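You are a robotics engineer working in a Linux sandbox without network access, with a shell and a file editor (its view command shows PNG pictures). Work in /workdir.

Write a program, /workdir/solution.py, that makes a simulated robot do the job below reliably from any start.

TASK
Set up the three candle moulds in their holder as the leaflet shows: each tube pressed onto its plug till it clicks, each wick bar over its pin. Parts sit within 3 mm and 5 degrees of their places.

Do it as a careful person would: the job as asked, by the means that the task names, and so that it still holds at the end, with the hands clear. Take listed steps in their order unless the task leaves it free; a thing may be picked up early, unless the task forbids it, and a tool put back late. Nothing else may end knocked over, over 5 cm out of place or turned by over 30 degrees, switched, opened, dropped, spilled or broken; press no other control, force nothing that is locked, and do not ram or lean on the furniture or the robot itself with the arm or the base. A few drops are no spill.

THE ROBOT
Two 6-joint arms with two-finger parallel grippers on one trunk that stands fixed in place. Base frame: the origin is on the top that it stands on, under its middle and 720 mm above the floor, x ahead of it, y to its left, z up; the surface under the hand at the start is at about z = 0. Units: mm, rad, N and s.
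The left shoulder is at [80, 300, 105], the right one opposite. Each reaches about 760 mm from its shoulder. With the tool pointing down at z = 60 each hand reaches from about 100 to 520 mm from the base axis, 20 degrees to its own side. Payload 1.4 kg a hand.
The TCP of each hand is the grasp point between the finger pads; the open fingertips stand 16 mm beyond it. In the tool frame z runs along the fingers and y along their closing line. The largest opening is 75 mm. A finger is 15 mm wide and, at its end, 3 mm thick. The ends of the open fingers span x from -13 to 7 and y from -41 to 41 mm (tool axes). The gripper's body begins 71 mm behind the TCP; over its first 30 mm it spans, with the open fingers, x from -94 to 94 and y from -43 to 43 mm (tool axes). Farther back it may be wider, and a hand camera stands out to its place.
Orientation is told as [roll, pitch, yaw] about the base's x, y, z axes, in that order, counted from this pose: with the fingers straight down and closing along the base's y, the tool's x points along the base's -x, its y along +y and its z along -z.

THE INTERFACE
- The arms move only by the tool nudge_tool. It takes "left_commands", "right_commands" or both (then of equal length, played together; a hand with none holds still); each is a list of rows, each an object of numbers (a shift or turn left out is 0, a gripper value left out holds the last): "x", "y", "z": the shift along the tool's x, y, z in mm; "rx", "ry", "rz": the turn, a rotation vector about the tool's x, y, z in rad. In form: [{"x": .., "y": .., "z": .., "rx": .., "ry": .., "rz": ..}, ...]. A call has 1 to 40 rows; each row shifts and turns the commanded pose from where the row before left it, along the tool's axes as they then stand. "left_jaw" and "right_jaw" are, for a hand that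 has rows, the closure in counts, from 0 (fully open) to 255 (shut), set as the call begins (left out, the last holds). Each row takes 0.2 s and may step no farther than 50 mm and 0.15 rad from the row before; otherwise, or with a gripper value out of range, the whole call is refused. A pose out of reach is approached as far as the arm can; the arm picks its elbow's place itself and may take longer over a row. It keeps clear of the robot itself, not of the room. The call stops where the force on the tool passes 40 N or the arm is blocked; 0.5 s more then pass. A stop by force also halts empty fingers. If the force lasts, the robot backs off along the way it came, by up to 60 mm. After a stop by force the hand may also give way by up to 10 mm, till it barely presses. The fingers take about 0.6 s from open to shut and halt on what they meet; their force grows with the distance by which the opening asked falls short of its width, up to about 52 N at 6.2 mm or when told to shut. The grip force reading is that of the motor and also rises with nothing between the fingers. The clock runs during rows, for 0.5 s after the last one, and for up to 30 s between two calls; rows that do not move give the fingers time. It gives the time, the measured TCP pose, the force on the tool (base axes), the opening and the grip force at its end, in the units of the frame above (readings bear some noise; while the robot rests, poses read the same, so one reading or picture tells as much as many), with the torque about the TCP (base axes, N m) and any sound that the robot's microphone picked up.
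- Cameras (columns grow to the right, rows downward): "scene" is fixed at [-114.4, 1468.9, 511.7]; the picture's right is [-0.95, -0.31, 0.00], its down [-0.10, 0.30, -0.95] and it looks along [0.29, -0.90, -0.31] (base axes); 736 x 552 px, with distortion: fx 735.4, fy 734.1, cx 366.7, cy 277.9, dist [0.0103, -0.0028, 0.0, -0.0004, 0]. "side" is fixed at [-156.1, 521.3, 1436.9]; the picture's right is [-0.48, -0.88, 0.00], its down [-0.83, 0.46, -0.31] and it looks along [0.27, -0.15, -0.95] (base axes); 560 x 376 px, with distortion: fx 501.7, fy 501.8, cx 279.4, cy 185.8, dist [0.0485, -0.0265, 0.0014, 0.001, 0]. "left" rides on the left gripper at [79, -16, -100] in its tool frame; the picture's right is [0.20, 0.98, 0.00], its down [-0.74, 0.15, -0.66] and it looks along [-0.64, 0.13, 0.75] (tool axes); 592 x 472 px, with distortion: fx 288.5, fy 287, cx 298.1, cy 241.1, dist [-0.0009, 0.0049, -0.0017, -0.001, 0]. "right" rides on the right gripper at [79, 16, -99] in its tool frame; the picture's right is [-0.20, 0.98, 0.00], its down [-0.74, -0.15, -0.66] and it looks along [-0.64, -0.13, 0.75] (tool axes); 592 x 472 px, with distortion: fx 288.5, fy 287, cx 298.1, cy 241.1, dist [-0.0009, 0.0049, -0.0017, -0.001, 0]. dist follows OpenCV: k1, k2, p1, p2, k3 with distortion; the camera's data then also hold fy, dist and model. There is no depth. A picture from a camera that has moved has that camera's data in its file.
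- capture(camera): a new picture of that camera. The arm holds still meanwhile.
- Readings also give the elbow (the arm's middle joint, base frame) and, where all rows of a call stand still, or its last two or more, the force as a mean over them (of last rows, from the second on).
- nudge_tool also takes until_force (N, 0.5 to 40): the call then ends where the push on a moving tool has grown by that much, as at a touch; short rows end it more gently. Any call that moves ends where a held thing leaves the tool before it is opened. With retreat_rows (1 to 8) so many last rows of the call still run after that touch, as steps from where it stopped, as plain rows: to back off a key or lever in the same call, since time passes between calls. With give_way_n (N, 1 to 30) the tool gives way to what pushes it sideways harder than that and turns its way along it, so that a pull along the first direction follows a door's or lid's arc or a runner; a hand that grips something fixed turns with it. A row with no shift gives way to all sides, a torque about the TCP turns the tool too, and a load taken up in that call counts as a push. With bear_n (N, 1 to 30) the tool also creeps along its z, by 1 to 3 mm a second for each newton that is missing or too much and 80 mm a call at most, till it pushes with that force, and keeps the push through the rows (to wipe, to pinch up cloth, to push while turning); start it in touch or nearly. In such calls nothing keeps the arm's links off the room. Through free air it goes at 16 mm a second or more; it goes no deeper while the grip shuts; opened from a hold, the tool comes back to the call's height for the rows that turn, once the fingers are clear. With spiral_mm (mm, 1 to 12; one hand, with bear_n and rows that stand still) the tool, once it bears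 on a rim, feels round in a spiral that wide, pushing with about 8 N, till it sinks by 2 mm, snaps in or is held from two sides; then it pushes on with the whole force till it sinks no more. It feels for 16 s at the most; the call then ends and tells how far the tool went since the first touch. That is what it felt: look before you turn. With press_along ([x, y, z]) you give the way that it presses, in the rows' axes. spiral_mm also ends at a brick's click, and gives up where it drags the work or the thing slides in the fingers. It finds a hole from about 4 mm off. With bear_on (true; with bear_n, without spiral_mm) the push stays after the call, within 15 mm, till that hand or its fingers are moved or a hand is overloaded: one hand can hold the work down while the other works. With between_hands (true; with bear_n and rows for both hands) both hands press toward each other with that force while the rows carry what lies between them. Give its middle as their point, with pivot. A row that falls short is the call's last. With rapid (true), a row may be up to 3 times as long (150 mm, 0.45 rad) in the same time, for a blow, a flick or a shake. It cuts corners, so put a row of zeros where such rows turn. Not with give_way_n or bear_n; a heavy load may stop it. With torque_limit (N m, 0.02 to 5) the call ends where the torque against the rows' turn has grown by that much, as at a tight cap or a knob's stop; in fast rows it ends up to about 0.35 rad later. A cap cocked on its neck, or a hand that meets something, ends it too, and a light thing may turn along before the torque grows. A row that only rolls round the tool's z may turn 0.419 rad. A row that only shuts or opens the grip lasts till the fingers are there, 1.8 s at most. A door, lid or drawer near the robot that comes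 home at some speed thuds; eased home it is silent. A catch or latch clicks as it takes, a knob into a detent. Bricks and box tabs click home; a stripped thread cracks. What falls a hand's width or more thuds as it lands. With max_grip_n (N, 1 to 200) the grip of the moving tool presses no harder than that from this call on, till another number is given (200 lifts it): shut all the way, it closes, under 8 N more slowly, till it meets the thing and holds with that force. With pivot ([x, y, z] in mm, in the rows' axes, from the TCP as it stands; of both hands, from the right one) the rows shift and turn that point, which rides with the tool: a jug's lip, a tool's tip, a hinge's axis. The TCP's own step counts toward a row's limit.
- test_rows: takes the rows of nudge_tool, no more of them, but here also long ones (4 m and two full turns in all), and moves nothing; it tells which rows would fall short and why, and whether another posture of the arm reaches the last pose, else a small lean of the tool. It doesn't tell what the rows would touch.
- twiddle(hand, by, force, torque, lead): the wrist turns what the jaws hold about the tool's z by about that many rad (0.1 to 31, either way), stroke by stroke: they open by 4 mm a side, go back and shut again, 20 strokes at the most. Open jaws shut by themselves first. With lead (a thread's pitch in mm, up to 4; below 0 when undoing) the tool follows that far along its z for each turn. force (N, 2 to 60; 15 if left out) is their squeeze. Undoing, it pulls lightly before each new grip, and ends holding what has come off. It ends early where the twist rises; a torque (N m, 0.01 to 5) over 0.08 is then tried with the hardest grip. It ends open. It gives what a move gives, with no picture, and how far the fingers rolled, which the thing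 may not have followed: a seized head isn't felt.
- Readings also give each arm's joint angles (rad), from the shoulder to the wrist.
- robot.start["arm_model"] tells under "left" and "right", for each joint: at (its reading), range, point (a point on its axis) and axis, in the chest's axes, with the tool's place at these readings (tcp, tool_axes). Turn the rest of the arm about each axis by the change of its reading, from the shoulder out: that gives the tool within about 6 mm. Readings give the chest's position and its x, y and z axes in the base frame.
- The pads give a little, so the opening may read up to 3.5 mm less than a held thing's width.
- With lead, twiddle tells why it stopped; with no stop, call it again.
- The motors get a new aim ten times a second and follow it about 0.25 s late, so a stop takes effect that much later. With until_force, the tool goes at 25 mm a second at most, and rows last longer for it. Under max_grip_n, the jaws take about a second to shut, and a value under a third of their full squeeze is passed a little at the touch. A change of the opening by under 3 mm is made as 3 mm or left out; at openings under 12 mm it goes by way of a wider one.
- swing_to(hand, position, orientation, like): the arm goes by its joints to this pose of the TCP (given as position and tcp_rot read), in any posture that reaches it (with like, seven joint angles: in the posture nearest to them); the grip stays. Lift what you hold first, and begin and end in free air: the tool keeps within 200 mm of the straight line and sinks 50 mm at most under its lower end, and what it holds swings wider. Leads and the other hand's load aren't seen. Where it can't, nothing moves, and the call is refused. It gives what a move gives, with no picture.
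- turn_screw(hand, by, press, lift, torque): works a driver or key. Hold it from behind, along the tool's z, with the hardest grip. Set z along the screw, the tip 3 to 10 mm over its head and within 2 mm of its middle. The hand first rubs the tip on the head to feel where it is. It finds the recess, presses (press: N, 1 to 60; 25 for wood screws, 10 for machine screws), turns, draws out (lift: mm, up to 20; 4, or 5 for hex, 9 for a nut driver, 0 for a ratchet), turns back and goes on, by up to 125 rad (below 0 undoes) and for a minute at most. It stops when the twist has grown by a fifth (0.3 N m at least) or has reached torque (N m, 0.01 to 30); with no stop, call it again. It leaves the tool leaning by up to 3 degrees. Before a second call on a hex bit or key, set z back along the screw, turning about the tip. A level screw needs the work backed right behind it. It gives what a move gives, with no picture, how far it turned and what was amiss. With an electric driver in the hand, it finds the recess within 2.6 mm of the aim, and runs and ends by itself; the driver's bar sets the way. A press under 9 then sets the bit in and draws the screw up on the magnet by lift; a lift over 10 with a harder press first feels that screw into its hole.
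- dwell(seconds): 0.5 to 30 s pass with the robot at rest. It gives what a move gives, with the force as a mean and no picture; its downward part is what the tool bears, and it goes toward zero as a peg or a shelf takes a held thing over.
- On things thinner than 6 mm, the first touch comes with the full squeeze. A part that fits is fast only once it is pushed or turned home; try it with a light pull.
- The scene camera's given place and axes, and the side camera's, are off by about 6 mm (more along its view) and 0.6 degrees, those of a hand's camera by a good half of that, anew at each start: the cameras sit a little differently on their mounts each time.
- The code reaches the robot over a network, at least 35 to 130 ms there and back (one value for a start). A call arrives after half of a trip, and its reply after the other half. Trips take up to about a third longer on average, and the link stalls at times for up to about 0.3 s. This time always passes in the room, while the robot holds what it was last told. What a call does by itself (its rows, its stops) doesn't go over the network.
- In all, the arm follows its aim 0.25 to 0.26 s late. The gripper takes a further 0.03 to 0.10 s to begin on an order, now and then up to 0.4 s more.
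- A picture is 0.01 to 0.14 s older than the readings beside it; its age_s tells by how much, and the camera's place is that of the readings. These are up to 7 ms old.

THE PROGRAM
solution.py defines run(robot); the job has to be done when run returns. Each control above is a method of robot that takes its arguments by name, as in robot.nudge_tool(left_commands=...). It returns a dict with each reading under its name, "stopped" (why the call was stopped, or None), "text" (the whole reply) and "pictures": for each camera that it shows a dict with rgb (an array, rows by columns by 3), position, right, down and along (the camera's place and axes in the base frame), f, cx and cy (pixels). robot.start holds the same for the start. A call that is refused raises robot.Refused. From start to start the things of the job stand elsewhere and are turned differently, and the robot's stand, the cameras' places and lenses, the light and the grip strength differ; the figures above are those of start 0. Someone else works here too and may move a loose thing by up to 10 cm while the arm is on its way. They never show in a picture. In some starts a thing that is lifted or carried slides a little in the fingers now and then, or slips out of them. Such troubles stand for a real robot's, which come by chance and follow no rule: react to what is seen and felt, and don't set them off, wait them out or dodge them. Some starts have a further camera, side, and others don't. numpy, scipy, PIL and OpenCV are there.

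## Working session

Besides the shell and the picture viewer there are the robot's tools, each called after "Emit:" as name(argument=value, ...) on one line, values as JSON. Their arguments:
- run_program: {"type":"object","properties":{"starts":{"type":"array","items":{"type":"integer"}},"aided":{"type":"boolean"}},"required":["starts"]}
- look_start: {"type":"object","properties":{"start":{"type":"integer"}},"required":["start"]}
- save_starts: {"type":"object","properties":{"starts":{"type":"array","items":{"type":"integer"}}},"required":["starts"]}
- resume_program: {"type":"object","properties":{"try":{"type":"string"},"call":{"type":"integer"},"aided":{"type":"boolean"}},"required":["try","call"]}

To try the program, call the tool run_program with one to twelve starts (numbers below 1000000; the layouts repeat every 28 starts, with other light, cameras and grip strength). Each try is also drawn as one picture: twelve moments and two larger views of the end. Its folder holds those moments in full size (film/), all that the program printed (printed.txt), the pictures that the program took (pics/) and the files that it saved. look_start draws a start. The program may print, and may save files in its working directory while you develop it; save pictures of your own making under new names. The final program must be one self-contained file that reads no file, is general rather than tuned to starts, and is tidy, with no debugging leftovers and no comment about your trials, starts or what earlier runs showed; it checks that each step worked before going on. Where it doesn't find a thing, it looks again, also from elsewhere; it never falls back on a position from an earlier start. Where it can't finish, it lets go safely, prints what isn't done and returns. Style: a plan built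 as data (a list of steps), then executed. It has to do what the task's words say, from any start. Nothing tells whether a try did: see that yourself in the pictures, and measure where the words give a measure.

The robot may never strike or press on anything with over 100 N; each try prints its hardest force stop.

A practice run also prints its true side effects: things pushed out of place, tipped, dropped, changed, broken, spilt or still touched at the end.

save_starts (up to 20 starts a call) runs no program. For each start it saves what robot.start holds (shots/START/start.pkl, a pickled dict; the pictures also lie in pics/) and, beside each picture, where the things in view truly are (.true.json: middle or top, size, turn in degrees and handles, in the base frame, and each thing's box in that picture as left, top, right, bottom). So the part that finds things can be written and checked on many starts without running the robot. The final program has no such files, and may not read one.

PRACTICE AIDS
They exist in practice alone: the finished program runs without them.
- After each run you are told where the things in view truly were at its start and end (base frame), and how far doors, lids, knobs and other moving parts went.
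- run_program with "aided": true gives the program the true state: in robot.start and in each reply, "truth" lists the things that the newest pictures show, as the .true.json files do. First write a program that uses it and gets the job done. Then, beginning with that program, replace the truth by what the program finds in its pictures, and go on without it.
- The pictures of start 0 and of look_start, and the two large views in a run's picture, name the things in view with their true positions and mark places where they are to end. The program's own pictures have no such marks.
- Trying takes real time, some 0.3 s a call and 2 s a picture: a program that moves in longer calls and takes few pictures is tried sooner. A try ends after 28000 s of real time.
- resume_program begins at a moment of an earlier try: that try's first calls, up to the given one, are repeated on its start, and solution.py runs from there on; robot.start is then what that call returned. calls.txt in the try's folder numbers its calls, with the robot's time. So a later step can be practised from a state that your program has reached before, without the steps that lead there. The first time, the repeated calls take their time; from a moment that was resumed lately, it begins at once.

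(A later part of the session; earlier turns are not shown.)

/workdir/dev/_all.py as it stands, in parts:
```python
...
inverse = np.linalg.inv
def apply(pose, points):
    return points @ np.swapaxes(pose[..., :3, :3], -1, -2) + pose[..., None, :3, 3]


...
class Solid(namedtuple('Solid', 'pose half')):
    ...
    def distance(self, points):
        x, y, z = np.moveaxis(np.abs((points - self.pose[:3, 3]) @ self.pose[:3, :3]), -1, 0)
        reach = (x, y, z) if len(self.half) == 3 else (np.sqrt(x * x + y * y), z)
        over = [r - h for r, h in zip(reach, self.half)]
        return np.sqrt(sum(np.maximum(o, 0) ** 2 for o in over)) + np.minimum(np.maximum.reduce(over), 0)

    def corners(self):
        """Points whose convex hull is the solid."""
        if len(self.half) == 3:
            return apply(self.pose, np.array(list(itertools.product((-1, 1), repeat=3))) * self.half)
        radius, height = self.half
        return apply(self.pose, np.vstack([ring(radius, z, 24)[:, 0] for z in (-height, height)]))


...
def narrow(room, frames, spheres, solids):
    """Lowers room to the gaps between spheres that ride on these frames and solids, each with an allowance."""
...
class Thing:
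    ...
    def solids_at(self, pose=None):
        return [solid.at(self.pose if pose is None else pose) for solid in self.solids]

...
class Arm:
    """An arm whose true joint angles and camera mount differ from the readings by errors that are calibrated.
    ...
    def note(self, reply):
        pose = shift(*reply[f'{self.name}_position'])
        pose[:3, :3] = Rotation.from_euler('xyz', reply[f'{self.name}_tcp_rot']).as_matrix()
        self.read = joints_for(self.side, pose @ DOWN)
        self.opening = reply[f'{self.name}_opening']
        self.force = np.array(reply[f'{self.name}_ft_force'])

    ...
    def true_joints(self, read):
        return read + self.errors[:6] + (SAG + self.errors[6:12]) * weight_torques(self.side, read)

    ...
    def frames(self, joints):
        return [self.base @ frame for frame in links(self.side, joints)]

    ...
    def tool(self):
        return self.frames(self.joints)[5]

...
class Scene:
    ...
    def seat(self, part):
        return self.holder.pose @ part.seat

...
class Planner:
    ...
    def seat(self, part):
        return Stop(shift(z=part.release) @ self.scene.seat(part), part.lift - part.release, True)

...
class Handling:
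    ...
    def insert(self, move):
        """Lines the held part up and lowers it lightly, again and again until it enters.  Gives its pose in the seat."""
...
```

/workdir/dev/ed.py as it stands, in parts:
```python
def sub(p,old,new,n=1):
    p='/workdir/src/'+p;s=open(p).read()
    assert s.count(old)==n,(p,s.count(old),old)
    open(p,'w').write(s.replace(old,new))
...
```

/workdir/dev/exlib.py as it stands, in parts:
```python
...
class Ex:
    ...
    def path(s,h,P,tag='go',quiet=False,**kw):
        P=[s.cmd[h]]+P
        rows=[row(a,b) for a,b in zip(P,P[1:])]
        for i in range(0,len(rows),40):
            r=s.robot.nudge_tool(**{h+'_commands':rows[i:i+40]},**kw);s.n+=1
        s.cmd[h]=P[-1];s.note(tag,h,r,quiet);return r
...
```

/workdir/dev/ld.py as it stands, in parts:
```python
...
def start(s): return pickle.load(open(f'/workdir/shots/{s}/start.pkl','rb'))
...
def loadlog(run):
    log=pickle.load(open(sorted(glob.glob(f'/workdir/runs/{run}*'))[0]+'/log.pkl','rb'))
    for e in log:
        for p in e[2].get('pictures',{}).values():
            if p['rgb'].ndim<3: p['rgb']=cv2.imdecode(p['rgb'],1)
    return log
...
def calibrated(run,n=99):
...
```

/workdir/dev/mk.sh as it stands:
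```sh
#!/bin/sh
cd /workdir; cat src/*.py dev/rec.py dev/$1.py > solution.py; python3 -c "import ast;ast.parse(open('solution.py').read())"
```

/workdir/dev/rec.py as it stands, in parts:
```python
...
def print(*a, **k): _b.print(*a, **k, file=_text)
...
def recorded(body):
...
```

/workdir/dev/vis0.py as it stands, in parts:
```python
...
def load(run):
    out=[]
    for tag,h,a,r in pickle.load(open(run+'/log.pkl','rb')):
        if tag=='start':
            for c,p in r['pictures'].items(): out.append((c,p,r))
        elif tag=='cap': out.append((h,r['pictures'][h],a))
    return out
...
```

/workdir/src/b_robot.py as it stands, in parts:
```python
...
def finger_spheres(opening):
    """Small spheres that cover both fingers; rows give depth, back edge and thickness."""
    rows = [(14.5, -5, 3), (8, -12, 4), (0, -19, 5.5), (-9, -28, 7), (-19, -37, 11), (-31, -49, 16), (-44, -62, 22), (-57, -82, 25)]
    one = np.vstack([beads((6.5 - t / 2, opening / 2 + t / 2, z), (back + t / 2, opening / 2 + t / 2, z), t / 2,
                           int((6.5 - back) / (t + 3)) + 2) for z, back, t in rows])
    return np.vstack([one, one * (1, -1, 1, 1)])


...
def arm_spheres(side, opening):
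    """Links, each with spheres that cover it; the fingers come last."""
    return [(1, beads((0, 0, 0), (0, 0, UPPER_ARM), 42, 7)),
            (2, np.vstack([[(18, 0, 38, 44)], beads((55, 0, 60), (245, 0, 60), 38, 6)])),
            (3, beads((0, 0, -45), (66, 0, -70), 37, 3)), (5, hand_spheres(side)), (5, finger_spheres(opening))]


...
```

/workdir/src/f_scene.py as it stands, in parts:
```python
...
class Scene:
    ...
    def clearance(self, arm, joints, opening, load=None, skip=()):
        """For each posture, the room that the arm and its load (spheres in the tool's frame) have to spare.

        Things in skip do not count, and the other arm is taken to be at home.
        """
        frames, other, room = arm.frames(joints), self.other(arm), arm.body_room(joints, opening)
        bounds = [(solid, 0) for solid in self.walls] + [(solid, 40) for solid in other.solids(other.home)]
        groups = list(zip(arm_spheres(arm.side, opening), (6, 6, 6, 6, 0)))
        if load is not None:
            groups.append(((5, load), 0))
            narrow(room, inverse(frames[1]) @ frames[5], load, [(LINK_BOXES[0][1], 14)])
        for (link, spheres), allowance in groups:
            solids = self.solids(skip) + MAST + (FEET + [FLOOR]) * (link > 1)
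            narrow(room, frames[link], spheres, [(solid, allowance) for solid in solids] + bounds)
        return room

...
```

```bash
cd /workdir; sed -n 128,146p runs/026_start35/dbg.txt | cut -c1-190; echo; sed -n 130,200p runs/026_start38/dbg.txt | cut -c1-190; cat dev/pics.py; cat dev/ld.py
```

```text
  check slim tube [-0.24  0.15 -0.76  0.28  0.2  -0.  ]
    inspect long bar [('long bar', 0.91), ('middle bar', 0.78), ('short bar', 0.74)] [ 1.2  -1.88]
291 move long bar left w 14.0 hold [-0.  0. 25.] 0 from [422.12 159.72   0.  ] to [202.92  90.26  93.  ] True (17, 17)
    see long bar 0.91 9.3 [-0.95 -0.21  0.09  1.12 -0.18  0.19]
    see long bar 0.86 10.7 [-0.54  0.45 -0.15  0.26 -0.1   0.2 ]
    opening 12.9 grip 57.2
    held long bar 0.83 8.4 [-0.3   0.13  0.72  0.31  0.46  0.18]
    held long bar 0.93 10.2 [-0.16  0.1   0.54  0.52 -0.57  0.12]
    held long bar 0.92 10.4 [ 0.16  0.04 -0.39  0.29  0.14  0.02]
    see stout tube 0.85 14.0 [-0.96  1.6   1.97  0.15 -0.65  0.  ]
    hover [ 0.21  1.95 28.2 ]
308    tap [0 0] [-0.48 -0.76 16.99] entry 24.0 [ 0.1 -0.5  0.4]
    down [ 1.12 -0.33  1.55] [ 1.1 -3.1  0.5]
    see stout tube 0.8 14.2 [-0.09  2.01  1.74  0.26 -0.59  0.  ]
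    see long bar 0.91 9.5 [ 0.22  0.09  0.33 -1.6  -0.79  2.7 ]
  check long bar [ 0.22 -0.1   0.32 -1.66  0.57  2.72]
    inspect middle bar [('middle bar', 0.9), ('short bar', 0.74)] [-1.78 -0.3 ]
315 move middle bar left w 64.0 hold [-0.   -2.59 21.66] 15 from [389.63  88.98   0.  ] to [266.44 154.01 123.  ] True (16, 16)
    see middle bar 0.88 12.3 [-0.76  0.04 -0.06 -0.04 -0.46 -0.13]

  check slim tube [-0.07 -0.55 -0.1   0.28  0.01 -0.  ]
    inspect long bar [('long bar', 0.97), ('middle bar', 0.83), ('short bar', 0.81)] [-0.65  1.47]
302 move long bar left w 14.0 hold [-2.59  0.   24.66] 15 from [150.52 418.23   0.  ] to [332.19 106.34  93.  ] True (16, 16)
    see long bar 0.92 11.5 [ 0.31 -0.42  0.26  0.31  0.1   0.13]
    see long bar 0.95 12.2 [-0.03  0.45  0.46  0.21 -0.1  -0.14]
    opening 13.0 grip 51.0
    held long bar 0.89 9.8 [ 0.09  0.05  0.71  0.01 -0.36  0.34]
    held long bar 0.92 10.5 [ 0.15  0.04 -0.23  0.21  0.18 -0.31]
    held long bar 0.98 11.8 [-0.09  0.06  0.15  0.12 -0.09  0.07]
    see stout tube 0.96 19.9 [-2.14 -1.33  0.29 -0.11  0.08 -0.  ]
    hover [ 0.1   2.11 30.76]
321    tap [0 0] [ 0.86  0.82 18.93] entry 24.0 [ 0.8 -0.3  1.6]
    down [ 0.53 -0.41  3.1 ] [0.3 0.8 1.2]
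    see stout tube 0.93 19.4 [-0.63  0.46  0.72  0.02 -0.01 -0.  ]
    see long bar 0.94 11.0 [ 0.05 -1.1   0.2  -0.61  0.28  0.79]
  check long bar [-1.1  -0.05  0.2   0.28  0.61  0.79]
    inspect middle bar [('middle bar', 0.93), ('short bar', 0.71)] [-1.68  4.22]
328 move middle bar left w 64.0 hold [-0.   -2.59 21.66] 15 from [466.64 245.85   0.  ] to [332.25 196.34 123.  ] True (16, 16)
    see middle bar 0.9 13.0 [ 0.1  -0.35 -0.46  0.17 -0.15 -0.12]
    see middle bar 0.87 12.6 [-0.04  0.25  0.07  0.28 -0.21  0.07]
    opening 63.1 grip 50.9
    held middle bar 0.85 10.9 [ 0.43 -0.04 -0.63 -0.19  1.42  0.36]
    held middle bar 0.85 11.3 [ 0.69 -0.04 -0.53 -0.07 -1.57 -0.06]
    held middle bar 0.84 11.2 [ 0.05 -0.06 -0.15 -0.11 -0.15  0.02]
    see middle tube 0.95 24.2 [-0.2   0.74 -0.02 -0.04  0.18 -0.  ]
    hover [-0.1   0.5  30.55]
346    tap [0 0] [-0.39 -0.83 17.32] entry 24.0 [ 2.3 -1.3  2.2]
    down [0.36 0.67 2.52] [ 2.8 -0.6  1.1]
    see middle tube 0.95 18.6 [-0.36  1.36  0.72  0.02  0.08 -0.  ]
    see middle bar 0.89 12.3 [ 0.15 -0.65  0.8  -0.14 -1.01 -0.16]
  check middle bar [-0.65 -0.15  0.8  -1.01  0.14 -0.16]
    inspect short bar [('short bar', 0.92)] [-1.47 -1.84]
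352 move short bar left w 54.0 hold [-0.   -3.42 21.4 ] 20 from [291.24   1.79   0.  ] to [332.31 281.34 153.  ] True (15, 15)
    see short bar 0.9 11.8 [ 3.24  3.34  0.18  0.11 -0.09  0.4 ]
    see short bar 0.91 12.7 [-1.78 -1.28 -0.17  0.14 -0.13 -0.13]
    opening 52.8 grip 50.7
    held short bar 0.87 10.5 [-1.94 -0.11  1.22 -0.12  1.88  0.05]
    held short bar 0.85 10.3 [-0.23  0.01  0.14 -0.05  0.57 -0.02]
    held short bar 0.86 10.4 [ 0.01 -0.02  0.1   0.15  0.12 -0.28]
    see slim tube 0.95 19.4 [-0.71  0.06  0.4   0.01  0.22 -0.  ]
    hover [ 1.14 -1.   29.34]
373    tap [0 0] [-1.06 -0.95 18.28] entry 24.0 [ 2.7 -1.2  1.5]
    down [-0.29 -1.21  2.51] [ 2.5 -0.1  2.5]
    see slim tube 0.89 14.6 [-1.13  0.38  0.9   0.1   0.    0.  ]
    see short bar 0.87 11.0 [ 0.71 -0.29  0.24  0.18 -0.02 -0.42]
  check short bar [-0.29 -0.71  0.24 -0.02 -0.18 -0.42]
    see stout tube 0.89 16.9 [-0.36 -1.74 -0.14  0.13  0.2  -0.  ]
    see long bar 0.84 7.8 [ 1.03 -0.19  0.22 -0.58  0.13 11.99]
  check long bar [-0.19 -1.03  0.22  0.16  0.62 11.99]
    see stout tube 0.93 17.1 [ 0.22 -0.35 -0.17  0.03  0.3  -0.  ]
    see long bar 0.98 8.5 [ 0.83  0.57  1.07 -0.16 -0.69 12.55]
  check long bar [ 0.57 -0.83  1.08 -0.68  0.23 12.55]
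    see stout tube 0.88 13.6 [ 0.07 -0.61  0.11  0.3  -0.06 -0.  ]
    see long bar 0.99 7.6 [ 0.4   0.27  0.78 -0.56  1.98 11.93]
  check long bar [ 0.27 -0.4   0.77  2.04  0.55 11.92]
383 Trouble in the step "check the stout mould": the long bar does not sit as it should
383 move long bar left w 14.0 hold [-2.59  0.   24.66] 15 from [333.02 106.61  90.77] to [332.19 106.34  93.  ] True (23, 23)
    see long bar 0.96 10.5 [ 0.89 -0.66 -0.01 -0.04  0.34  0.54]
    see long bar 0.94 10.1 [-0.6  -0.71 -0.14 -0.07  0.02 -0.24]
    opening 13.0 grip 51.4
    held long bar 0.9 9.9 [-0.37  0.03 -0.25 -0.06 -0.11  0.22]
    held long bar 0.97 11.4 [ 0.01  0.03 -0.    0.04 -0.06 -0.04]
    held long bar 0.97 11.5 [ 0.   -0.02 -0.   -0.04  0.02  0.03]
    see stout tube 0.99 20.4 [-0.38 -1.23  0.34  0.03 -0.02  0.  ]
    hover [-0.29  0.05 28.93]
402    tap [0 0] [ 0.19 -0.79 17.51] entry 24.0 [ 2.7 -1.6  2.5]
    down [0.04 0.47 2.81] [-0.2 -0.6 -0.4]
    see stout tube 0.96 18.1 [ 0.6  -0.2   0.59 -0.01  0.06 -0.  ]
    see long bar 0.86 9.0 [-0.68 -0.49  0.74 -0.38 -0.3   0.36]
  check long bar [-0.49  0.68  0.73 -0.3   0.38  0.36]
    see middle tube 0.94 16.5 [-0.01  1.39  0.73  0.01  0.17 -0.  ]
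from ld import *
# pics.py cols RUN:a-b ...
cols=int(sys.argv[1]);ims=[]
for spec in sys.argv[2:]:
    run,r=spec.split(':');a,b=map(int,r.split('-'));log=loadlog(run)
    ims+=[label(p['rgb'].copy(),f'{run} {i} {n}') for i,e in enumerate(log) if a<=i<=b and e[0]=='capture' for n,p in e[2]['pictures'].items()]
save('pics/a.png',sheet(ims,cols,1600//cols if cols>2 else None))
import glob,os,pickle,json,sys,time
_src=''.join(open(f).read() for f in sorted(glob.glob('/workdir/src/*.py')))
open('/workdir/dev/_all.py','w').write(_src)
import _all as S
from _all import *
np.set_printoptions(precision=2,suppress=True,linewidth=180)
STARTS=[s for s in sorted(int(x) for x in os.listdir('/workdir/shots')) if os.path.exists(f'/workdir/shots/{s}/start.pkl')]
def start(s): return pickle.load(open(f'/workdir/shots/{s}/start.pkl','rb'))
def truth(s):
    t={}
    for f in glob.glob(f'/workdir/shots/{s}/pics/000_*.true.json'):
        for x in json.load(open(f))['things']: t[x['name']]=x
    return t
def save(f,im): cv2.imwrite(f,np.ascontiguousarray(im[...,::-1]))
def sheet(ims,cols,w=None):
    ims=list(ims)
    if w: ims=[cv2.resize(i,(w,int(i.shape[0]*w/i.shape[1])),interpolation=cv2.INTER_AREA if w<i.shape[1] else cv2.INTER_CUBIC) for i in ims]
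    H=max(i.shape[0] for i in ims);W=max(i.shape[1] for i in ims)
    ims=[cv2.copyMakeBorder(i,0,H-i.shape[0],0,W-i.shape[1],0) for i in ims]
    while len(ims)%cols: ims.append(np.zeros_like(ims[0]))
    return np.vstack([np.hstack(ims[i:i+cols]) for i in range(0,len(ims),cols)])
def label(im,t):
    im=np.ascontiguousarray(im);cv2.putText(im,str(t),(3,16),0,.55,(0,0,0),3);cv2.putText(im,str(t),(3,16),0,.55,(255,255,0),1);return im
def loadlog(run):
    log=pickle.load(open(sorted(glob.glob(f'/workdir/runs/{run}*'))[0]+'/log.pkl','rb'))
    for e in log:
        for p in e[2].get('pictures',{}).values():
            if p['rgb'].ndim<3: p['rgb']=cv2.imdecode(p['rgb'],1)
    return log
class End(BaseException): pass
class Replay:
    class Refused(Exception): pass
    def __init__(s,run,stop=10**9): s.log=loadlog(run);s.start=s.log[0][2];s.i=0;s.stop=stop;s.truth=s.start.get('truth')
    def __getattr__(s,name):
        def call(**kw):
            s.i+=1
            if s.i>=min(len(s.log),s.stop): raise End()
            n,k,r=s.log[s.i]
            if n!=name or set(k)!=set(kw): print('replay diverged at',s.i,n,list(k),name,list(kw));raise End()
            return r
        return call
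def overlay(shot,items,k=2,mask=True):
    im=cv2.resize(shot.rgb,None,fx=k,fy=k,interpolation=cv2.INTER_CUBIC)
    if mask: cv2.drawContours(im,[c*k for c in cv2.findContours(shot.free,cv2.RETR_LIST,cv2.CHAIN_APPROX_NONE)[0]],-1,(0,0,255),1)
    for thing,pose,*rest in items:
        sm=shot.visible_edges(thing,pose,rest[0] if rest else ())
        for u in shot.project(apply(pose,sm[:,0])): cv2.circle(im,tuple(np.round((u+.5)*k-.5).astype(int).tolist()),1 if k>1 else 0,(0,255,255),-1)
    return im
class Still:
    def __init__(s,log): s.start=log[0][2];s.reply=None
    def capture(s,camera): return s.reply
def shots_from(run):
    """scene, survey with all the pictures of a logged run, not yet calibrated"""
    log=loadlog(run);robot=Still(log);scene=Scene(robot);sv=Survey(scene)
    for i,(n,k,r) in enumerate(log[1:],1):
        if n=='capture':
            robot.reply=r;arm=[a for a in scene.arms if a.name==k['camera']]
            sv.shots.append(scene.shoot(arm[0] if arm else k['camera']));sv.shots[-1].call=i
        elif 'left_position' in r:
            for a in scene.arms: a.note(r)
    return scene,sv
def calibrated(run,n=99):
    scene,sv=shots_from(run);c=sv.calibration;sv.shots=sv.shots[:n]
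    allshots=sv.shots;sv.shots=[s for s in allshots if not s.arm]+[s for a in scene.arms for s in [s for s in allshots if s.arm is a][:4]]
    for a in scene.arms: c.fit_mount(a,sv.shots_of(a))
    sv.find_furniture();sv.shots=allshots
    for a in scene.arms:
        for sh in sv.shots_of(a): c.sight_holder(sh)
        c.review(a)
    sv.find_furniture()
    for a in scene.arms: sv.choose_home(a)
    return scene,sv
TN={'slim plug':'slim mould plug','middle plug':'middle mould plug','stout plug':'stout mould plug','slim tube':'slim mould tube','middle tube':'middle mould tube','stout tube':'stout mould tube','short bar':'short wick bar','middle bar':'middle wick bar','long bar':'long wick bar'}
def scene_from_layout(run):
    d=pickle.load(open(f'/workdir/runs/{run}/layout.pkl','rb'));s=int(run.split('start')[1])
    scene=Scene(Still([(0,0,start(s))]))
    for t in [scene.holder,scene.leaflet]+scene.parts: t.pose=d[t.name]
    scene.table=Solid(*d['table']);scene.walls=[Solid(*w) for w in d['walls']]
    sv=Survey(scene)
    for a in scene.arms: sv.choose_home(a)
    return scene
def true_pose(part,x):
    c=x['centre'];yaw=x['yaw']*DEG
    if isinstance(part,Tube): return shift(c[0],c[1])@turn(Z,yaw)@part.rests[int(x['tilt']>45)]
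    return shift(c[0],c[1])@turn(Z,yaw)
def scene_from_truth(s):
    h=pickle.load(open('/workdir/dev/holders.pkl','rb'))[s];t=truth(s)
    if s==19: h=shift(372,186)@turn(Z,45*DEG)
    if s in (5,7,12,21): h=shift(*h[:2,3])@turn(Z,47*DEG)
    if s==3: h=shift(*h[:2,3])@turn(Z,-2*DEG)
    if s==6: h=shift(281,-254)@turn(Z,90*DEG)
    scene=Scene(Still([(0,0,start(s))]));scene.holder.pose=h
    scene.leaflet.pose=shift(*t['leaflet']['centre'][:2])@turn(Z,t['leaflet']['yaw']*DEG) if 'leaflet' in t else h@shift(200,-310)@turn(Z,np.pi)
    scene.table=box((-620,-447,-50),(611,397,0)).at(h);scene.walls=[box((-2e3,y,-1e3),(2e3,y+500,2e3)).at(h) for y in (-447-530,397+30)]
    for p in scene.parts: p.pose=true_pose(p,t[TN[p.name]])
    sv=Survey(scene)
    for a in scene.arms: sv.choose_home(a)
    return scene
LAYOUTS=[s for s in STARTS if s not in (28,29)]
_h=Holder();_pl=[Plug(m,_h) for m in MOULDS];_tb=[Tube(p) for p in _pl];_br=[Bar(p,t) for p,t in zip(_pl,_tb)]
THINGS={(t.name,False):t for t in _pl+_tb+_br};THINGS.update({(t.base.name,True):t.base for t in _pl+_tb+_br})
def load_cases(*runs): return [c for r in runs or ('*',) for f in sorted(glob.glob(f'/workdir/cases/{r}.pkl')) for c in pickle.load(open(f,'rb'))]
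def case_shot(c):
    k=c['shot'];s=Shot(dict(rgb=cv2.imdecode(c['png'],1),f=k['focal'][0],fy=k['focal'][1],cx=k['centre'][0],cy=k['centre'][1],dist=k['distortion']),k['pose'])
    s.free=cv2.imdecode(c['free'],0);s.tool=k['tool'];s.opening=k['opening'];s.arm=True
    return s,THINGS[c['name'],c['stack']],[Solid(*o) for o in c['others']]
def case_pic(c,pose,text='',w=560,k=2):
    s,t,o=case_shot(c);im=cv2.resize(s.rgb,None,fx=k,fy=k,interpolation=cv2.INTER_CUBIC);px=s.project(apply(pose,s.visible_edges(t,pose,o)[:,0]))
    for u in px: cv2.circle(im,tuple(np.round((u+.5)*k-.5).astype(int).tolist()),1,(0,255,255),-1)
    if len(px):
        mid=(px.min(0)+px.max(0))/2;r=int(max(np.ptp(px,axis=0).max()/2+25,70)*k);im=cv2.getRectSubPix(im,(2*r,2*r),tuple((mid*k).tolist()))
    return label(cv2.resize(im,(w,w),interpolation=cv2.INTER_AREA if im.shape[0]>w else cv2.INTER_CUBIC),f"{c['run'][4:]} {c['call']} {c['name']} {text}")
def load_finds(*runs): return [c for r in runs or ('*',) for f in sorted(glob.glob(f'/workdir/finds/{r}.pkl')) for c in pickle.load(open(f,'rb'))]
def find_case(c):
    scene=Scene(Still([(0,0,start(0))]));sv=Survey(scene);scene.table=Solid(*c['table']);sv.clue=c['clue']
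    for t in [scene.holder,scene.leaflet]+scene.parts:
        t.pose,t.is_seated,up=c['state'][t.name]
        if up: t.upset()
    for x in c['shots']:
        k=x['shot'];s=Shot(dict(rgb=cv2.imdecode(x['png'],1),f=k['focal'][0],fy=k['focal'][1],cx=k['centre'][0],cy=k['centre'][1],dist=k['distortion']),k['pose'])
        s.free=cv2.imdecode(x['free'],0);s.tool=k['tool'];s.opening=k['opening'];s.arm=scene.arms[0];sv.shots.append(s)
    return scene,sv
```

```bash
cd /workdir; python3 dev/pics.py 4 026_start38:324-380
```

```text
(no output)
```

View /workdir/pics/a.png

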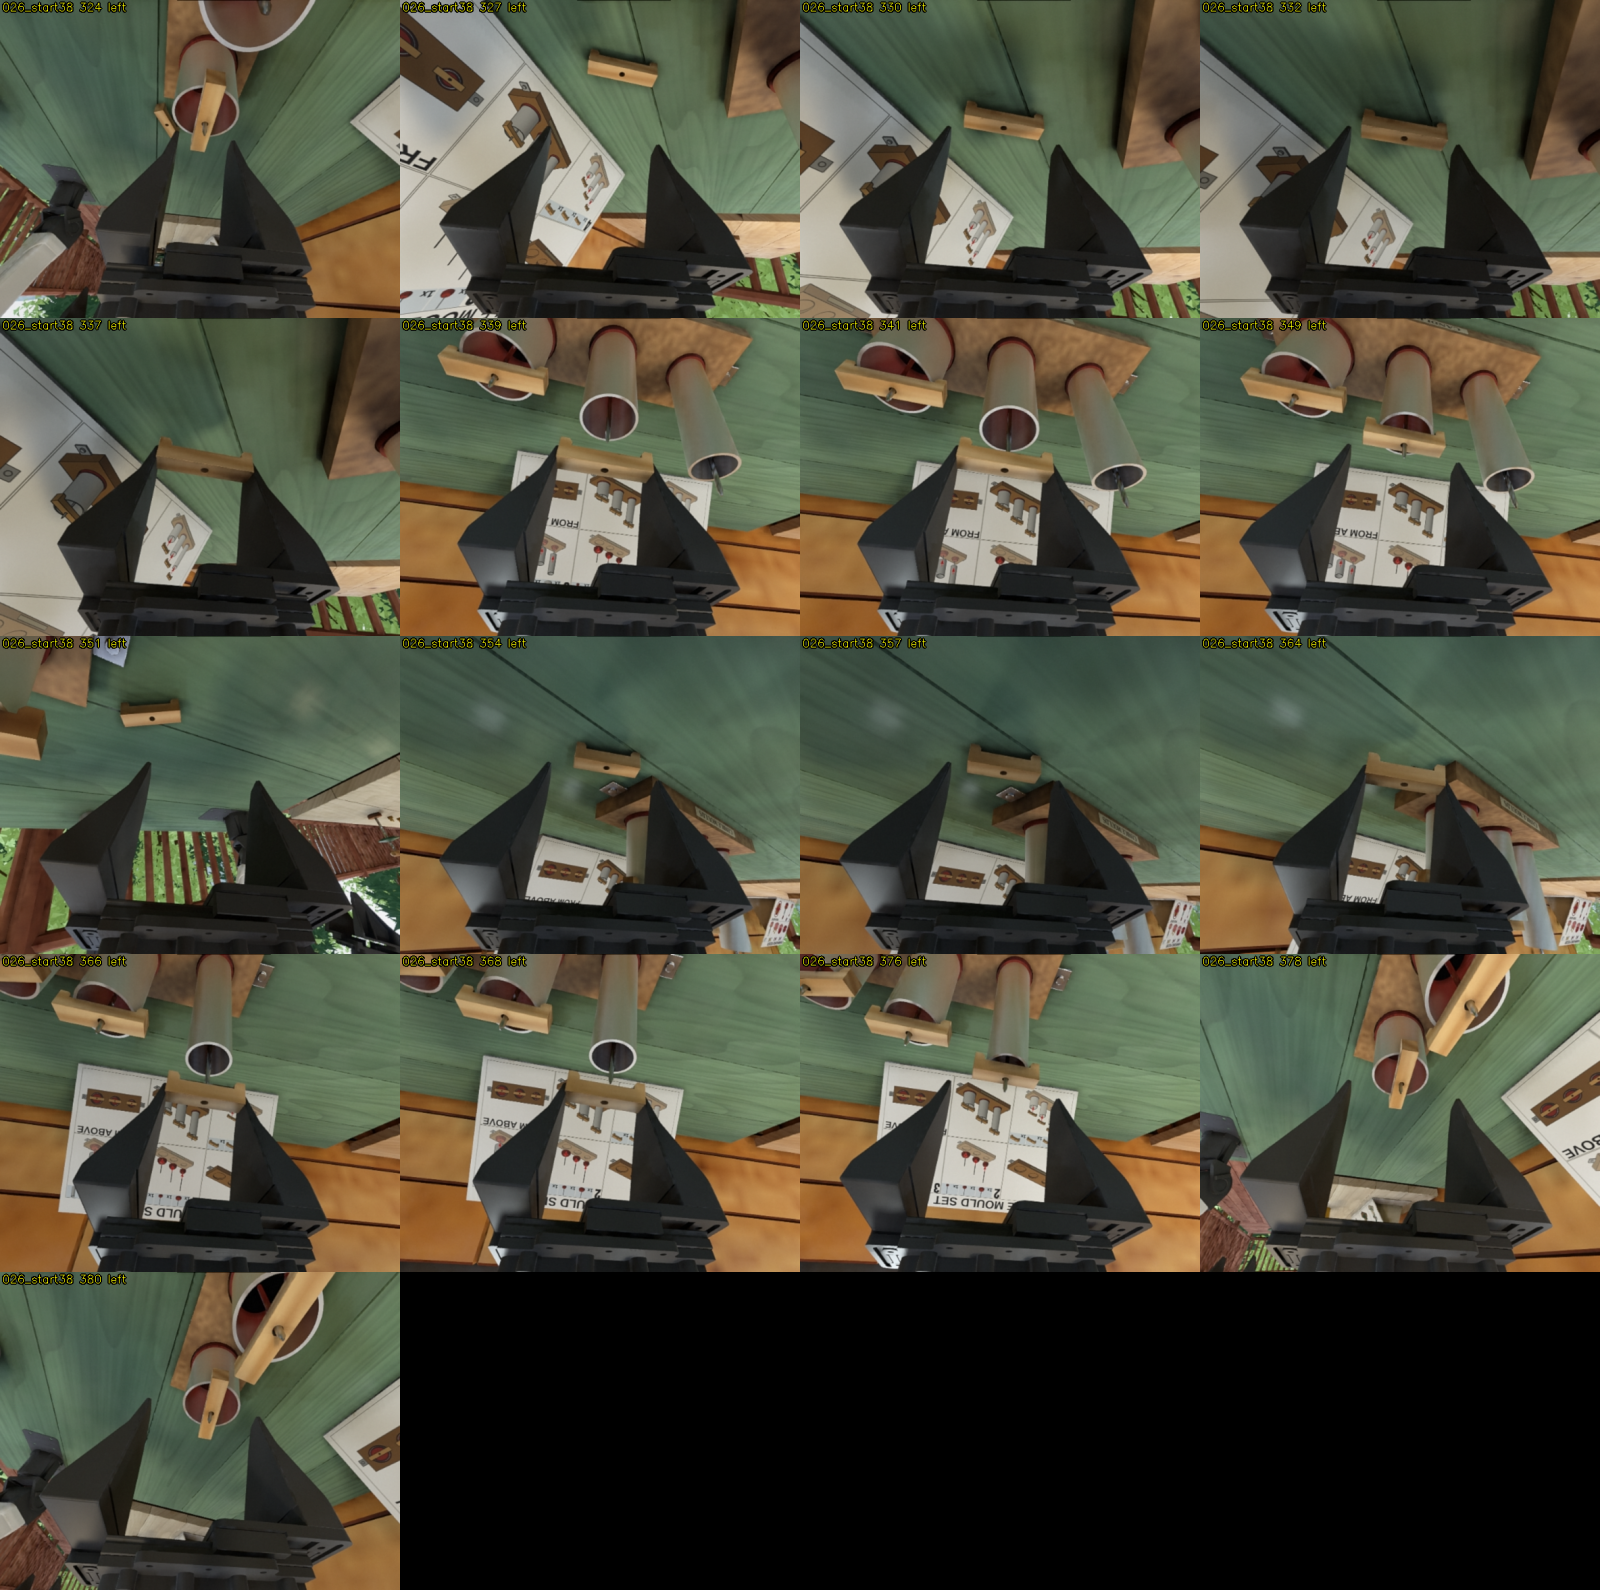

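```bash
cd /workdir; cat > /tmp/c1.py <<'E'
import sys; sys.path.insert(0,'/workdir/dev')
from ld import *
run='026_start38'
scene,sv=calibrated(run,26)
log=loadlog(run)
arm=scene.arms[0]
for p in scene.parts[:8]: p.pose=scene.seat(p)
bar=scene.bars[0]; plug=scene.plugs[0]
for i in range(349,379):
    n,k,r=log[i]
    if 'left_position' not in r or n=='capture': continue
    prev=arm.read.copy(); arm.note(r)
    J=arm.true_joints(np.linspace(prev,arm.read,1 if i==349 else 8)); fr=arm.frames(J)
    out=[]
    for link,sp in arm_spheres(arm.side,arm.opening):
        row=[]
        for t in (bar,plug):
            room=np.full(len(J),200.); narrow(room,fr[link],sp,[(s,0) for s in t.solids_at()]); row+= [room.min(),room[-1]]
        out.append(np.round(row))
    print(i,n,len(k.get('left_commands',[])),arm.tool[:3,3].round(),out[3],out[4],arm.force)
E
OMP_NUM_THREADS=1 python3 /tmp/c1.py 2>&1 | tail -30
```

```text
350 nudge_tool 37 [325. -17. 114.] [67. 67. 77. 77.] [16. 36. 12. 57.] [-3.9  2.7 -2.1]
352 nudge_tool 39 [280.  -7.  52.] [42. 42. 46. 60.] [11. 26. 39. 46.] [0.2 0.4 1.1]
353 nudge_tool 5 [280.  -7.  52.] [42. 42. 60. 60.] [26. 26. 46. 46.] [-1.  -0.2  1.4]
355 nudge_tool 5 [288.   1.  41.] [26. 26. 46. 46.] [12. 12. 35. 35.] [-0.1 -2.1  1.8]
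356 nudge_tool 4 [285.  -0.  39.] [26. 26. 46. 47.] [12. 13. 35. 37.] [ 0.3 -0.9  1.6]
358 nudge_tool 5 [291.   1.  26.] [15. 15. 42. 42.] [ 7.  7. 33. 33.] [-0.6 -1.5  4.9]
359 nudge_tool 4 [291.   1.  26.] [15. 15. 42. 42.] [ 7.  7. 33. 34.] [ 0.  -2.3  5.4]
360 nudge_tool 4 [291.   1.  25.] [14. 14. 42. 42.] [ 7.  7. 33. 33.] [-2.7 -2.4  7.7]
361 nudge_tool 4 [292.   2.  25.] [14. 14. 42. 42.] [ 7.  7. 33. 33.] [-3.  -3.4  8.5]
362 nudge_tool 5 [293.   3.  24.] [12. 12. 40. 40.] [ 4.  4. 38. 38.] [-0.9 -0.2  7.3]
363 nudge_tool 6 [294.   5.  57.] [12. 38. 40. 49.] [ 4. 17. 36. 37.] [-1.7  2.  -2.9]
365 nudge_tool 32 [331. 282. 203.] [ 38. 189.  43. 200.] [ -5. 136.   2. 160.] [ 0.3 -0.6  0.9]
367 nudge_tool 4 [331. 279. 204.] [189. 189. 200. 200.] [134. 134. 157. 157.] [ 1.1 -0.4  1.8]
369 nudge_tool 4 [329. 281. 205.] [189. 190. 200. 200.] [134. 136. 157. 159.] [ 2.1 -0.3  0.1]
370 nudge_tool 3 [328. 281. 203.] [189. 189. 200. 200.] [135. 135. 159. 159.] [-2.1  0.2 -2.6]
371 nudge_tool 4 [330. 281. 204.] [189. 190. 200. 200.] [135. 135. 159. 159.] [-0.5  0.1 -1.7]
372 nudge_tool 7 [328. 281. 193.] [181. 181. 193. 193.] [129. 129. 154. 154.] [ 2.7 -1.2  1.5]
373 nudge_tool 7 [328. 280. 178.] [168. 168. 182. 182.] [121. 121. 149. 149.] [ 2.5 -0.1  2.5]
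374 nudge_tool 5 [328. 280. 178.] [168. 168. 182. 182.] [111. 111. 139. 139.] [ 2.5 -1.1  1.2]
375 nudge_tool 6 [315. 280. 207.] [168. 193. 182. 200.] [111. 128. 139. 150.] [-0.6 -0.2 -2.1]
377 nudge_tool 19 [322. 133. 167.] [122. 122. 112. 112.] [49. 49. 51. 51.] [-2.3  2.8 -1.5]
```

```bash
cd /workdir; for f in runs/0*/dbg.txt runs/0*/printed.txt; do if grep -q "left the tool" $f; then echo "== $f"; grep -n -B4 "left the tool" $f | grep "move \|left the tool\|tap\|hover\|opening\|held" | cut -c1-150; fi; done 2>/dev/null | head -120; ls -d runs/0* | wc -l
```

```text
== runs/018_start1/dbg.txt
173-362 move slim tube right w 36.0 hold [3.06 0.   7.57] -50 from [ 342.6  -164.79   18.  ] to [ 280. -140.   65.] False (28, 13)
176-    opening 34.8 grip 53.1
177:   [call 371 stopped: stopped in row 5 (right hand): the held thing left the tool; the commanded pose is now the measured ]
== runs/019_start27/dbg.txt
106-    opening 34.8 grip 57.1
107-    held slim tube 1.0 25.7 [-0.02  0.03  0.1  -0.12 -0.06 -0.13]
108:   [call 260 stopped: stopped in row 13 (right hand): the held thing left the tool; the commanded pose is now the measured]
== runs/026_start42/dbg.txt
51-139 move stout tube right w 56.0 hold [-3.24  0.   17.35] 54 from [ 155.17 -448.13   28.  ] to [  80. -660.   35.] False (26, 14)
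54-    opening 54.2 grip 52.3
55:   [call 149 stopped: stopped in row 6 (right hand): the held thing left the tool; the commanded pose is now the measured ]
== runs/026_start45/dbg.txt
81-    opening 44.7 grip 51.6
82-    held middle tube 0.71 12.0 [ 0.94 -0.27 -0.57 -0.39  0.55 -0.36]
83:   [call 202 stopped: stopped in row 7 (right hand): the held thing left the tool; the commanded pose is now the measured ]
107-    opening 45.0 grip 52.3
108-    held middle tube 0.65 3.2 [ 0.5   0.02 -0.08 -0.31 -1.06  0.24]
109:   [call 266 stopped: stopped in row 6 (right hand): the held thing left the tool; the commanded pose is now the measured ]
136-    opening 34.8 grip 52.6
137-    held slim tube 0.69 12.3 [-0.83  0.05  0.68  0.06 -0.1   0.08]
138:   [call 319 stopped: stopped in row 14 (right hand): the held thing left the tool; the commanded pose is now the measured]
92
```

```bash
cd /workdir; cat >> /tmp/c1.py <<'E'
arm.note(log[361][2]); T=arm.tool
sp=finger_spheres(arm.opening); c=apply(T,sp[:,:3])
d=np.min([s.distance(c) for s in bar.solids_at()],0)-sp[:,3]
k=np.argsort(d)[:4]; print(sp[k],d[k])
print(np.vstack([apply(inverse(T),s.corners()) for s in bar.solids_at()[:1]]))
print(apply(inverse(T),np.array([[0,0,0.]])+T[:3,3]-[0,0,1])); print(T)
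E
OMP_NUM_THREADS=1 python3 /tmp/c1.py 2>&1 | tail -18
```

```text
377 nudge_tool 19 [322. 133. 167.] [122. 122. 112. 112.] [49. 49. 51. 51.] [-2.3  2.8 -1.5]
[[-69.5   49.9  -57.    12.5 ]
 [-51.    48.4  -44.    11.  ]
 [-53.62  49.9  -57.    12.5 ]
 [-41.    45.4  -31.     8.  ]] [ 6.69 20.33 20.88 33.05]
[[ -95.33   36.35  -40.19]
 [ -99.01   36.28  -49.49]
 [ -83.91   43.03  -44.76]
 [ -87.59   42.97  -54.06]
 [-128.35  101.36  -27.59]
 [-132.02  101.3   -36.89]
 [-116.92  108.05  -32.15]
 [-120.6   107.99  -41.45]]
[[0.37 0.01 0.93]]
[[ -0.82  -0.48   0.33 292.1 ]
 [ -0.45   0.88   0.17   1.59]
 [ -0.37  -0.01  -0.93  24.8 ]
 [  0.     0.     0.     1.  ]]
```

```bash
cd /workdir; grep -n "held slid" runs/0*/dbg.txt | cut -c1-170; echo; grep -n "Trouble\| move \|stopped" runs/026_start45/dbg.txt | cut -c1-170
```

```text
runs/023_start25/dbg.txt:107:    held slid 0.83 18.3 [-0.5  -0.03  0.12  0.11 -0.03  0.11]
runs/023_start25/dbg.txt:143:    held slid 0.98 9.4 [15.36 -0.24 12.42  0.54 -0.11 -0.42]
runs/023_start32/dbg.txt:119:    held slid 0.94 9.8 [ 2.09  0.    3.66  0.53 -0.59 -0.43]
runs/023_start33/dbg.txt:47:    held slid 0.8 6.3 [ 2.11 -0.3  -2.38 -0.06 -1.99 -0.07]
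runs/023_start34/dbg.txt:25:    held slid 0.87 14.6 [ 0.29  0.07  0.08  0.07 -0.17 -0.04]
runs/023_start34/dbg.txt:99:    held slid 0.91 13.4 [20.46 -0.04 25.12  0.18 -0.67 -0.14]
runs/023_start34/dbg.txt:128:    held slid 0.95 9.5 [10.32  0.02 11.9  -0.09  0.17  0.08]
runs/026_start26/dbg.txt:9:    held slid 0.94 15.8 [ 0.46 -0.01 -0.21 -0.03 -0.5   0.01]
runs/026_start31/dbg.txt:32:    held slid 0.86 14.4 [ 0.15  0.05 -0.14  0.04 -0.02 -0.  ]
runs/026_start40/dbg.txt:33:    held slid 0.89 15.9 [-0.36 -0.07 -0.71 -0.03 -0.2   0.01]
runs/026_start41/dbg.txt:56:    held slid 0.81 10.6 [  8.15   0.07  13.69   0.42 -24.15  -0.41]
runs/026_start41/dbg.txt:58:    held slid 0.88 14.5 [ 0.28 -0.05 -0.7   0.01 -0.41  0.02]
runs/026_start42/dbg.txt:9:    held slid 0.91 15.5 [-0.14 -0.2   0.08 -0.31  0.26  0.05]
runs/026_start43/dbg.txt:123:    held slid 0.91 8.1 [ 12.86  -0.17  14.85   0.98 -18.07  -0.91]
runs/026_start45/dbg.txt:92:    held slid 0.78 16.5 [-1.24  0.13  1.31  0.1   0.08  0.21]
runs/026_start46/dbg.txt:105:    held slid 0.92 9.4 [ 0.37  0.05 -0.17  0.04 -0.38 -0.02]

2:58 move stout plug right w 3.0 hold [ 0.  0. 52.] 20 from [292.04 100.9    0.  ] to [ 281.05 -346.2    14.  ] True (12, 12)
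18:85 move middle plug right w 3.0 hold [ 0.  0. 82.] 10 from [159.03  -6.43   0.  ] to [ 280.58 -256.2    14.  ] True (13, 13)
34:113 move slim plug right w 3.0 hold [  0.   0. 112.] 20 from [ 391.16 -229.98    0.  ] to [ 280.14 -171.2    14.  ] True (14, 14)
50:137 move stout tube right w 56.0 hold [3.06 0.   7.57] -50 from [ 193.9 -439.5   28. ] to [  80. -660.   35.] False (25, 13)
58:160 move stout tube right w 56.0 hold [-0.97  0.   18.88] 14 from [  79.65 -662.2    35.  ] to [ 281.05 -346.2    62.  ] True (13, 13)
78:190 move middle tube right w 46.0 hold [2.68 0.   2.97] -42 from [ 312.32 -431.85   23.  ] to [  80. -660.   50.] False (33, 17)
83:   [call 202 stopped: stopped in row 7 (right hand): the held thing left the tool; the commanded pose is now the measured ]
84:203 Trouble in the step "press the middle tube onto its plug": the middle tube has slipped out of the fingers
87:210 move middle tube right w 46.0 hold [3.06 0.   2.57] -50 from [ 274.69 -540.51   23.  ] to [200. 140.  50.] False (27, 11)
95:233 move middle tube right w 46.0 hold [-1.5   0.   33.71] 22 from [201.27 139.26  50.  ] to [ 280.58 -256.2    77.  ] True (16, 16)
100:244 Trouble in the step "press the middle tube onto its plug": the middle tube cannot be put down as it is held
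104:257 move middle tube right w 46.0 hold [-2.46  0.   23.15] 38 from [199.85 139.97  50.  ] to [ 280.58 -256.2    77.  ] True (21, 21)
109:   [call 266 stopped: stopped in row 6 (right hand): the held thing left the tool; the commanded pose is now the measured ]
110:267 Trouble in the step "press the middle tube onto its plug": the middle tube has slipped out of the fingers
113:274 move middle tube right w 46.0 hold [-2.46  0.   23.15] 38 from [228.1  119.56  50.  ] to [ 280.58 -256.2    77.  ] True (21, 21)
133:308 move slim tube right w 36.0 hold [3.06 0.   7.57] -50 from [ 314.63 -665.23   18.  ] to [ 220. -620.   65.] False (38, 13)
138:   [call 319 stopped: stopped in row 14 (right hand): the held thing left the tool; the commanded pose is now the measured]
139:320 Trouble in the step "press the slim tube onto its plug": the slim tube has slipped out of the fingers
142:327 move slim tube right w 36.0 hold [3.06 0.   7.57] -50 from [ 381.45 -664.97   18.  ] to [ 220. -620.   65.] False (38, 13)
149:351 move slim tube right w 36.0 hold [-2.46  0.   38.15] 38 from [ 220.34 -620.56   65.  ] to [ 280.14 -171.2    92.  ] True (25, 25)
171:390 move long bar right w 14.0 hold [-0.  0. 25.] 0 from [ 431.78 -353.96    0.  ] to [ 281.05 -346.2    93.  ] True (18, 18)
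186:414 move middle bar right w 64.0 hold [-0.   -0.87 21.96] 5 from [ 127.01 -175.48    0.  ] to [ 280.58 -256.2   123.  ] True (24, 24)
201:435 move short bar right w 54.0 hold [-0.   -4.23 21.06] 25 from [ 203.96 -137.11    0.  ] to [ 280.14 -171.2   153.  ] True (19, 19)
```

```bash
cd /workdir; ls -t dev/*.py | head -30; for f in dev/x[4-9].py dev/x1?.py; do [ -f $f ] && { echo "== $f"; head -30 $f | cut -c1-170; }; done; ls runs | cut -c1-3 | uniq -c | tr '\n' ' '; cat dev/ed.py
```

```text
dev/_all.py
dev/x5.py
dev/f5.py
dev/cases.py
dev/x4.py
dev/rec.py
dev/f4.py
dev/finds.py
dev/ld.py
dev/ed.py
dev/f3.py
dev/f2.py
dev/f1.py
dev/t.py
dev/sf.py
dev/p1.py
dev/x3.py
dev/why.py
dev/rp.py
dev/pics.py
dev/x1.py
dev/s2.py
dev/s6.py
dev/s5.py
dev/s4.py
dev/s3.py
dev/s1.py
dev/x2.py
dev/fing.py
dev/ex1.py
== dev/x4.py


def body(robot):
    arm = Arm(robot, 'left')
    def show(t, r): _b.print(t, r['clock'], r['left_position'], r['left_tcp_rot'], np.array(r['left_joint angles'])/DEG, r['left_ft_force'], r['left_opening'], r['stopped
    show('start', robot.start)
    zero = [dict(x=0,y=0,z=0,rx=0,ry=0,rz=0)]
    _b.print(robot.test_rows(left_commands=zero)['text'][:400])
    r = robot.nudge_tool(left_commands=zero*5, left_jaw=56); show('open', r)
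    r = robot.nudge_tool(left_commands=zero*5); show('still', r)
    for _ in range(2):
        r = robot.swing_to(hand='left', position=r['left_position'], orientation=r['left_tcp_rot'], like=r['left_joint angles']); show('swing', r)
    arm.note(r)
    given = robot.log[-1][1]; pose = shift(*given['position']); pose[:3,:3] = Rotation.from_euler('xyz', given['orientation']).as_matrix()
    arm.aim = joints_for(1, pose @ DOWN)
    arm.go_straight(arm.tool @ shift(z=-55)); _b.print((arm.aim-arm.read)/DEG)
    arm.go_straight(shift(z=150) @ arm.tool); _b.print((arm.aim-arm.read)/DEG)
    arm.follow([np.linspace(arm.joints, arm.perch(0.), 20)]); _b.print((arm.aim-arm.read)/DEG)
    r = robot.log[-1][2]; show('perch', r)
    r = robot.swing_to(hand='left', position=r['left_position'], orientation=r['left_tcp_rot'], like=r['left_joint angles']); show('swing', r)
run = recorded(body)
== dev/x5.py
def body(robot):
    arm=Arm(robot,'right');arm.set_jaws(0)
    for x,y,tilt in ((600,-330,25),(500,-330,32),(420,-330,40)):
        tool=shift(x,y,14)@turn(Y,-tilt*DEG)@DOWN
        arm.go_straight(shift(z=50)@tool,25.);arm.go_straight(tool,6.,learn=False)
        joints=arm.joints;rest=arm.read_joints(joints);give=arm.give(joints,arm.tool[:3,3])
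        limit=.2/length(give);line=[]
        try:
            arm.send(np.linspace(arm.aim,rest+limit*give,20)[1:]);line.append(f'limit {limit:.0f} F{arm.force[2]:.0f} lag {length(arm.aim-arm.read):.3f}')
            for force in np.arange(limit+5,50,5):
                n=int((force-limit)/1.5)+1;up=np.linspace(limit,force,n+1)[1:]
                t=robot.log[-1][2]['clock']
                line.append(f'{force:.0f}N rows {2*n+3}')
                arm.send(rest+np.r_[up,[force]*3,up[::-1][1:],limit][:,None]*give);line[-1]+=f' F{arm.force[2]:.0f} t{robot.log[-1][2]["clock"]-t:.1f} {robot.log[-1][2]["
        except Trouble as e: line.append(str(e)[20:130])
        _b.print(x,tilt,' | '.join(line))
        arm.send(np.linspace(arm.aim,rest,10)[1:]);arm.go_straight(shift(z=50)@tool,15.)
run=recorded(body)
      1 002       1 004       1 005       1 006       1 007       1 008       4 009      12 010       1 011       1 012       1 013       1 014       3 015       6 016       6 017      12 018      10 019       1 020       1 021       1 022      12 023       1 024       1 025      12 026 def sub(p,old,new,n=1):
    p='/workdir/src/'+p;s=open(p).read()
    assert s.count(old)==n,(p,s.count(old),old)
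    open(p,'w').write(s.replace(old,new))
def block(p,start,end,new):
    p='/workdir/src/'+p;s=open(p).read()
    a=s.index(start);b=s.index(end,a+1) if end else len(s)
    open(p,'w').write(s[:a]+new+s[b:])
```

```bash
cd /workdir; python3 - <<'E'
import json,glob
f=sorted(glob.glob('shots/0/pics/000_side.true.json'))[0]
d=json.load(open(f))
for t in d['things'][:12]: print({k:v for k,v in t.items() if k not in('box','handles')})
E
```

```text
{'name': 'slim mould plug', 'centre': [138.0, 511.0, 84.0], 'size': [40.0, 40.0, 167.0], 'yaw': -177.0, 'tilt': 0, 'foot_top_z': [0.0, 167.0]}
{'name': 'short wick bar', 'centre': [174.0, 145.0, 9.0], 'size': [54.0, 14.0, 17.0], 'yaw': -10.0, 'tilt': 0, 'foot_top_z': [0.0, 17.0]}
{'name': 'middle mould plug', 'centre': [278.0, 545.0, 69.0], 'size': [50.0, 50.0, 137.0], 'yaw': -50.0, 'tilt': 0, 'foot_top_z': [0.0, 137.0]}
{'name': 'middle wick bar', 'centre': [200.0, 301.0, 9.0], 'size': [64.0, 14.0, 17.0], 'yaw': -161.0, 'tilt': 0, 'foot_top_z': [0.0, 17.0]}
{'name': 'stout mould plug', 'centre': [304.0, 676.0, 54.0], 'size': [60.0, 60.0, 107.0], 'yaw': 160.0, 'tilt': 0, 'foot_top_z': [0.0, 107.0]}
{'name': 'long wick bar', 'centre': [438.0, 82.0, 9.0], 'size': [74.0, 14.0, 17.0], 'yaw': 37.0, 'tilt': 0, 'foot_top_z': [0.0, 17.0]}
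{'name': 'slim mould tube', 'centre': [203.0, 59.0, 18.0], 'size': [35.0, 35.0, 130.0], 'yaw': 148.0, 'tilt': 90, 'foot_top_z': [0.0, 35.0]}
{'name': 'middle mould tube', 'centre': [420.0, 286.0, 23.0], 'size': [45.0, 45.0, 100.0], 'yaw': -69.0, 'tilt': 90, 'foot_top_z': [0.0, 45.0]}
{'name': 'stout mould tube', 'centre': [402.0, -235.0, 27.0], 'size': [55.0, 55.0, 70.0], 'yaw': -11.0, 'tilt': 90, 'foot_top_z': [0.0, 55.0]}
{'name': 'leaflet', 'centre': [615.0, 466.0, 133.0], 'size': [420.0, 193.0, 265.0], 'yaw': -85.0, 'tilt': 0, 'foot_top_z': [0.0, 265.0]}
```

```bash
cd /workdir; cat > /tmp/e.py <<'E'
import sys; sys.path.insert(0,'/workdir/dev')
from ed import *
sub('f_scene.py',"""        groups = list(zip(arm_spheres""","""        bounds += [(solid, 7) for bar in self.bars if bar.is_seated and bar not in skip for solid in bar.solids_at()]
        groups = list(zip(arm_spheres""")
E
python3 /tmp/e.py
cat > dev/x6.py <<'E'
# development only: lets some parts fall on purpose, to practise the recovery
_send = Arm.send
_state = {}
def _dropping(arm, aims, **options):
    part = arm.held
    if not _state:
        _state['rng'] = np.random.default_rng(int(abs(arm.robot.start['left_position'][0]) * 1000))
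        r = _state['rng']
        _state['todo'] = {f'{r.choice(["stout", "middle", "slim"])} plug', *[f'{n} bar' for n in r.choice(['long', 'middle', 'short'], 2, replace=False)]}
    if part is not None and not options and len(aims) > 11 and part.name in _state['todo']:
        _state['todo'].remove(part.name)
        k = _state['rng'].integers(3, min(len(aims) - 4, 16))
        _send(arm, aims[:k])
        _b.print('DROP', len(arm.robot.log), part.name, (arm.tool @ part.grip)[:3, 3].round())
        print('DROP', len(arm.robot.log), part.name, (arm.tool @ part.grip)[:3, 3].round())
        _send(arm, aims[k:k + 3], **{f'{arm.name}_jaw': int(max(0, 255 * (1 - (arm.held_width + 7) / 75)))})
        _send(arm, np.tile(arm.aim, (5, 1)), **{f'{arm.name}_jaw': 255})
        return _send(arm, aims[k + 3:])
    return _send(arm, aims, **options)
Arm.send = _dropping
body = run
run = recorded(body)
E
sh dev/mk.sh x6; grep -n "is_seated = \|is_seated, " src/*.py | cut -c1-150
```

```text
src/c_things.py:49:    name, colour, seat, is_seated = 'holder', WOOD, np.eye(4), True
src/c_things.py:95:    grip, is_round, is_seated, is_upset = None, True, False, False
src/h_survey.py:163:        part.pose, part.is_seated, self.clue, self.shots = None, False, clue, list(shots)
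src/j_handling.py:222:                    part.is_seated = True
src/j_handling.py:226:            part.pose, part.is_seated = part.pose @ twist(np.median(offsets, 0)), False
```

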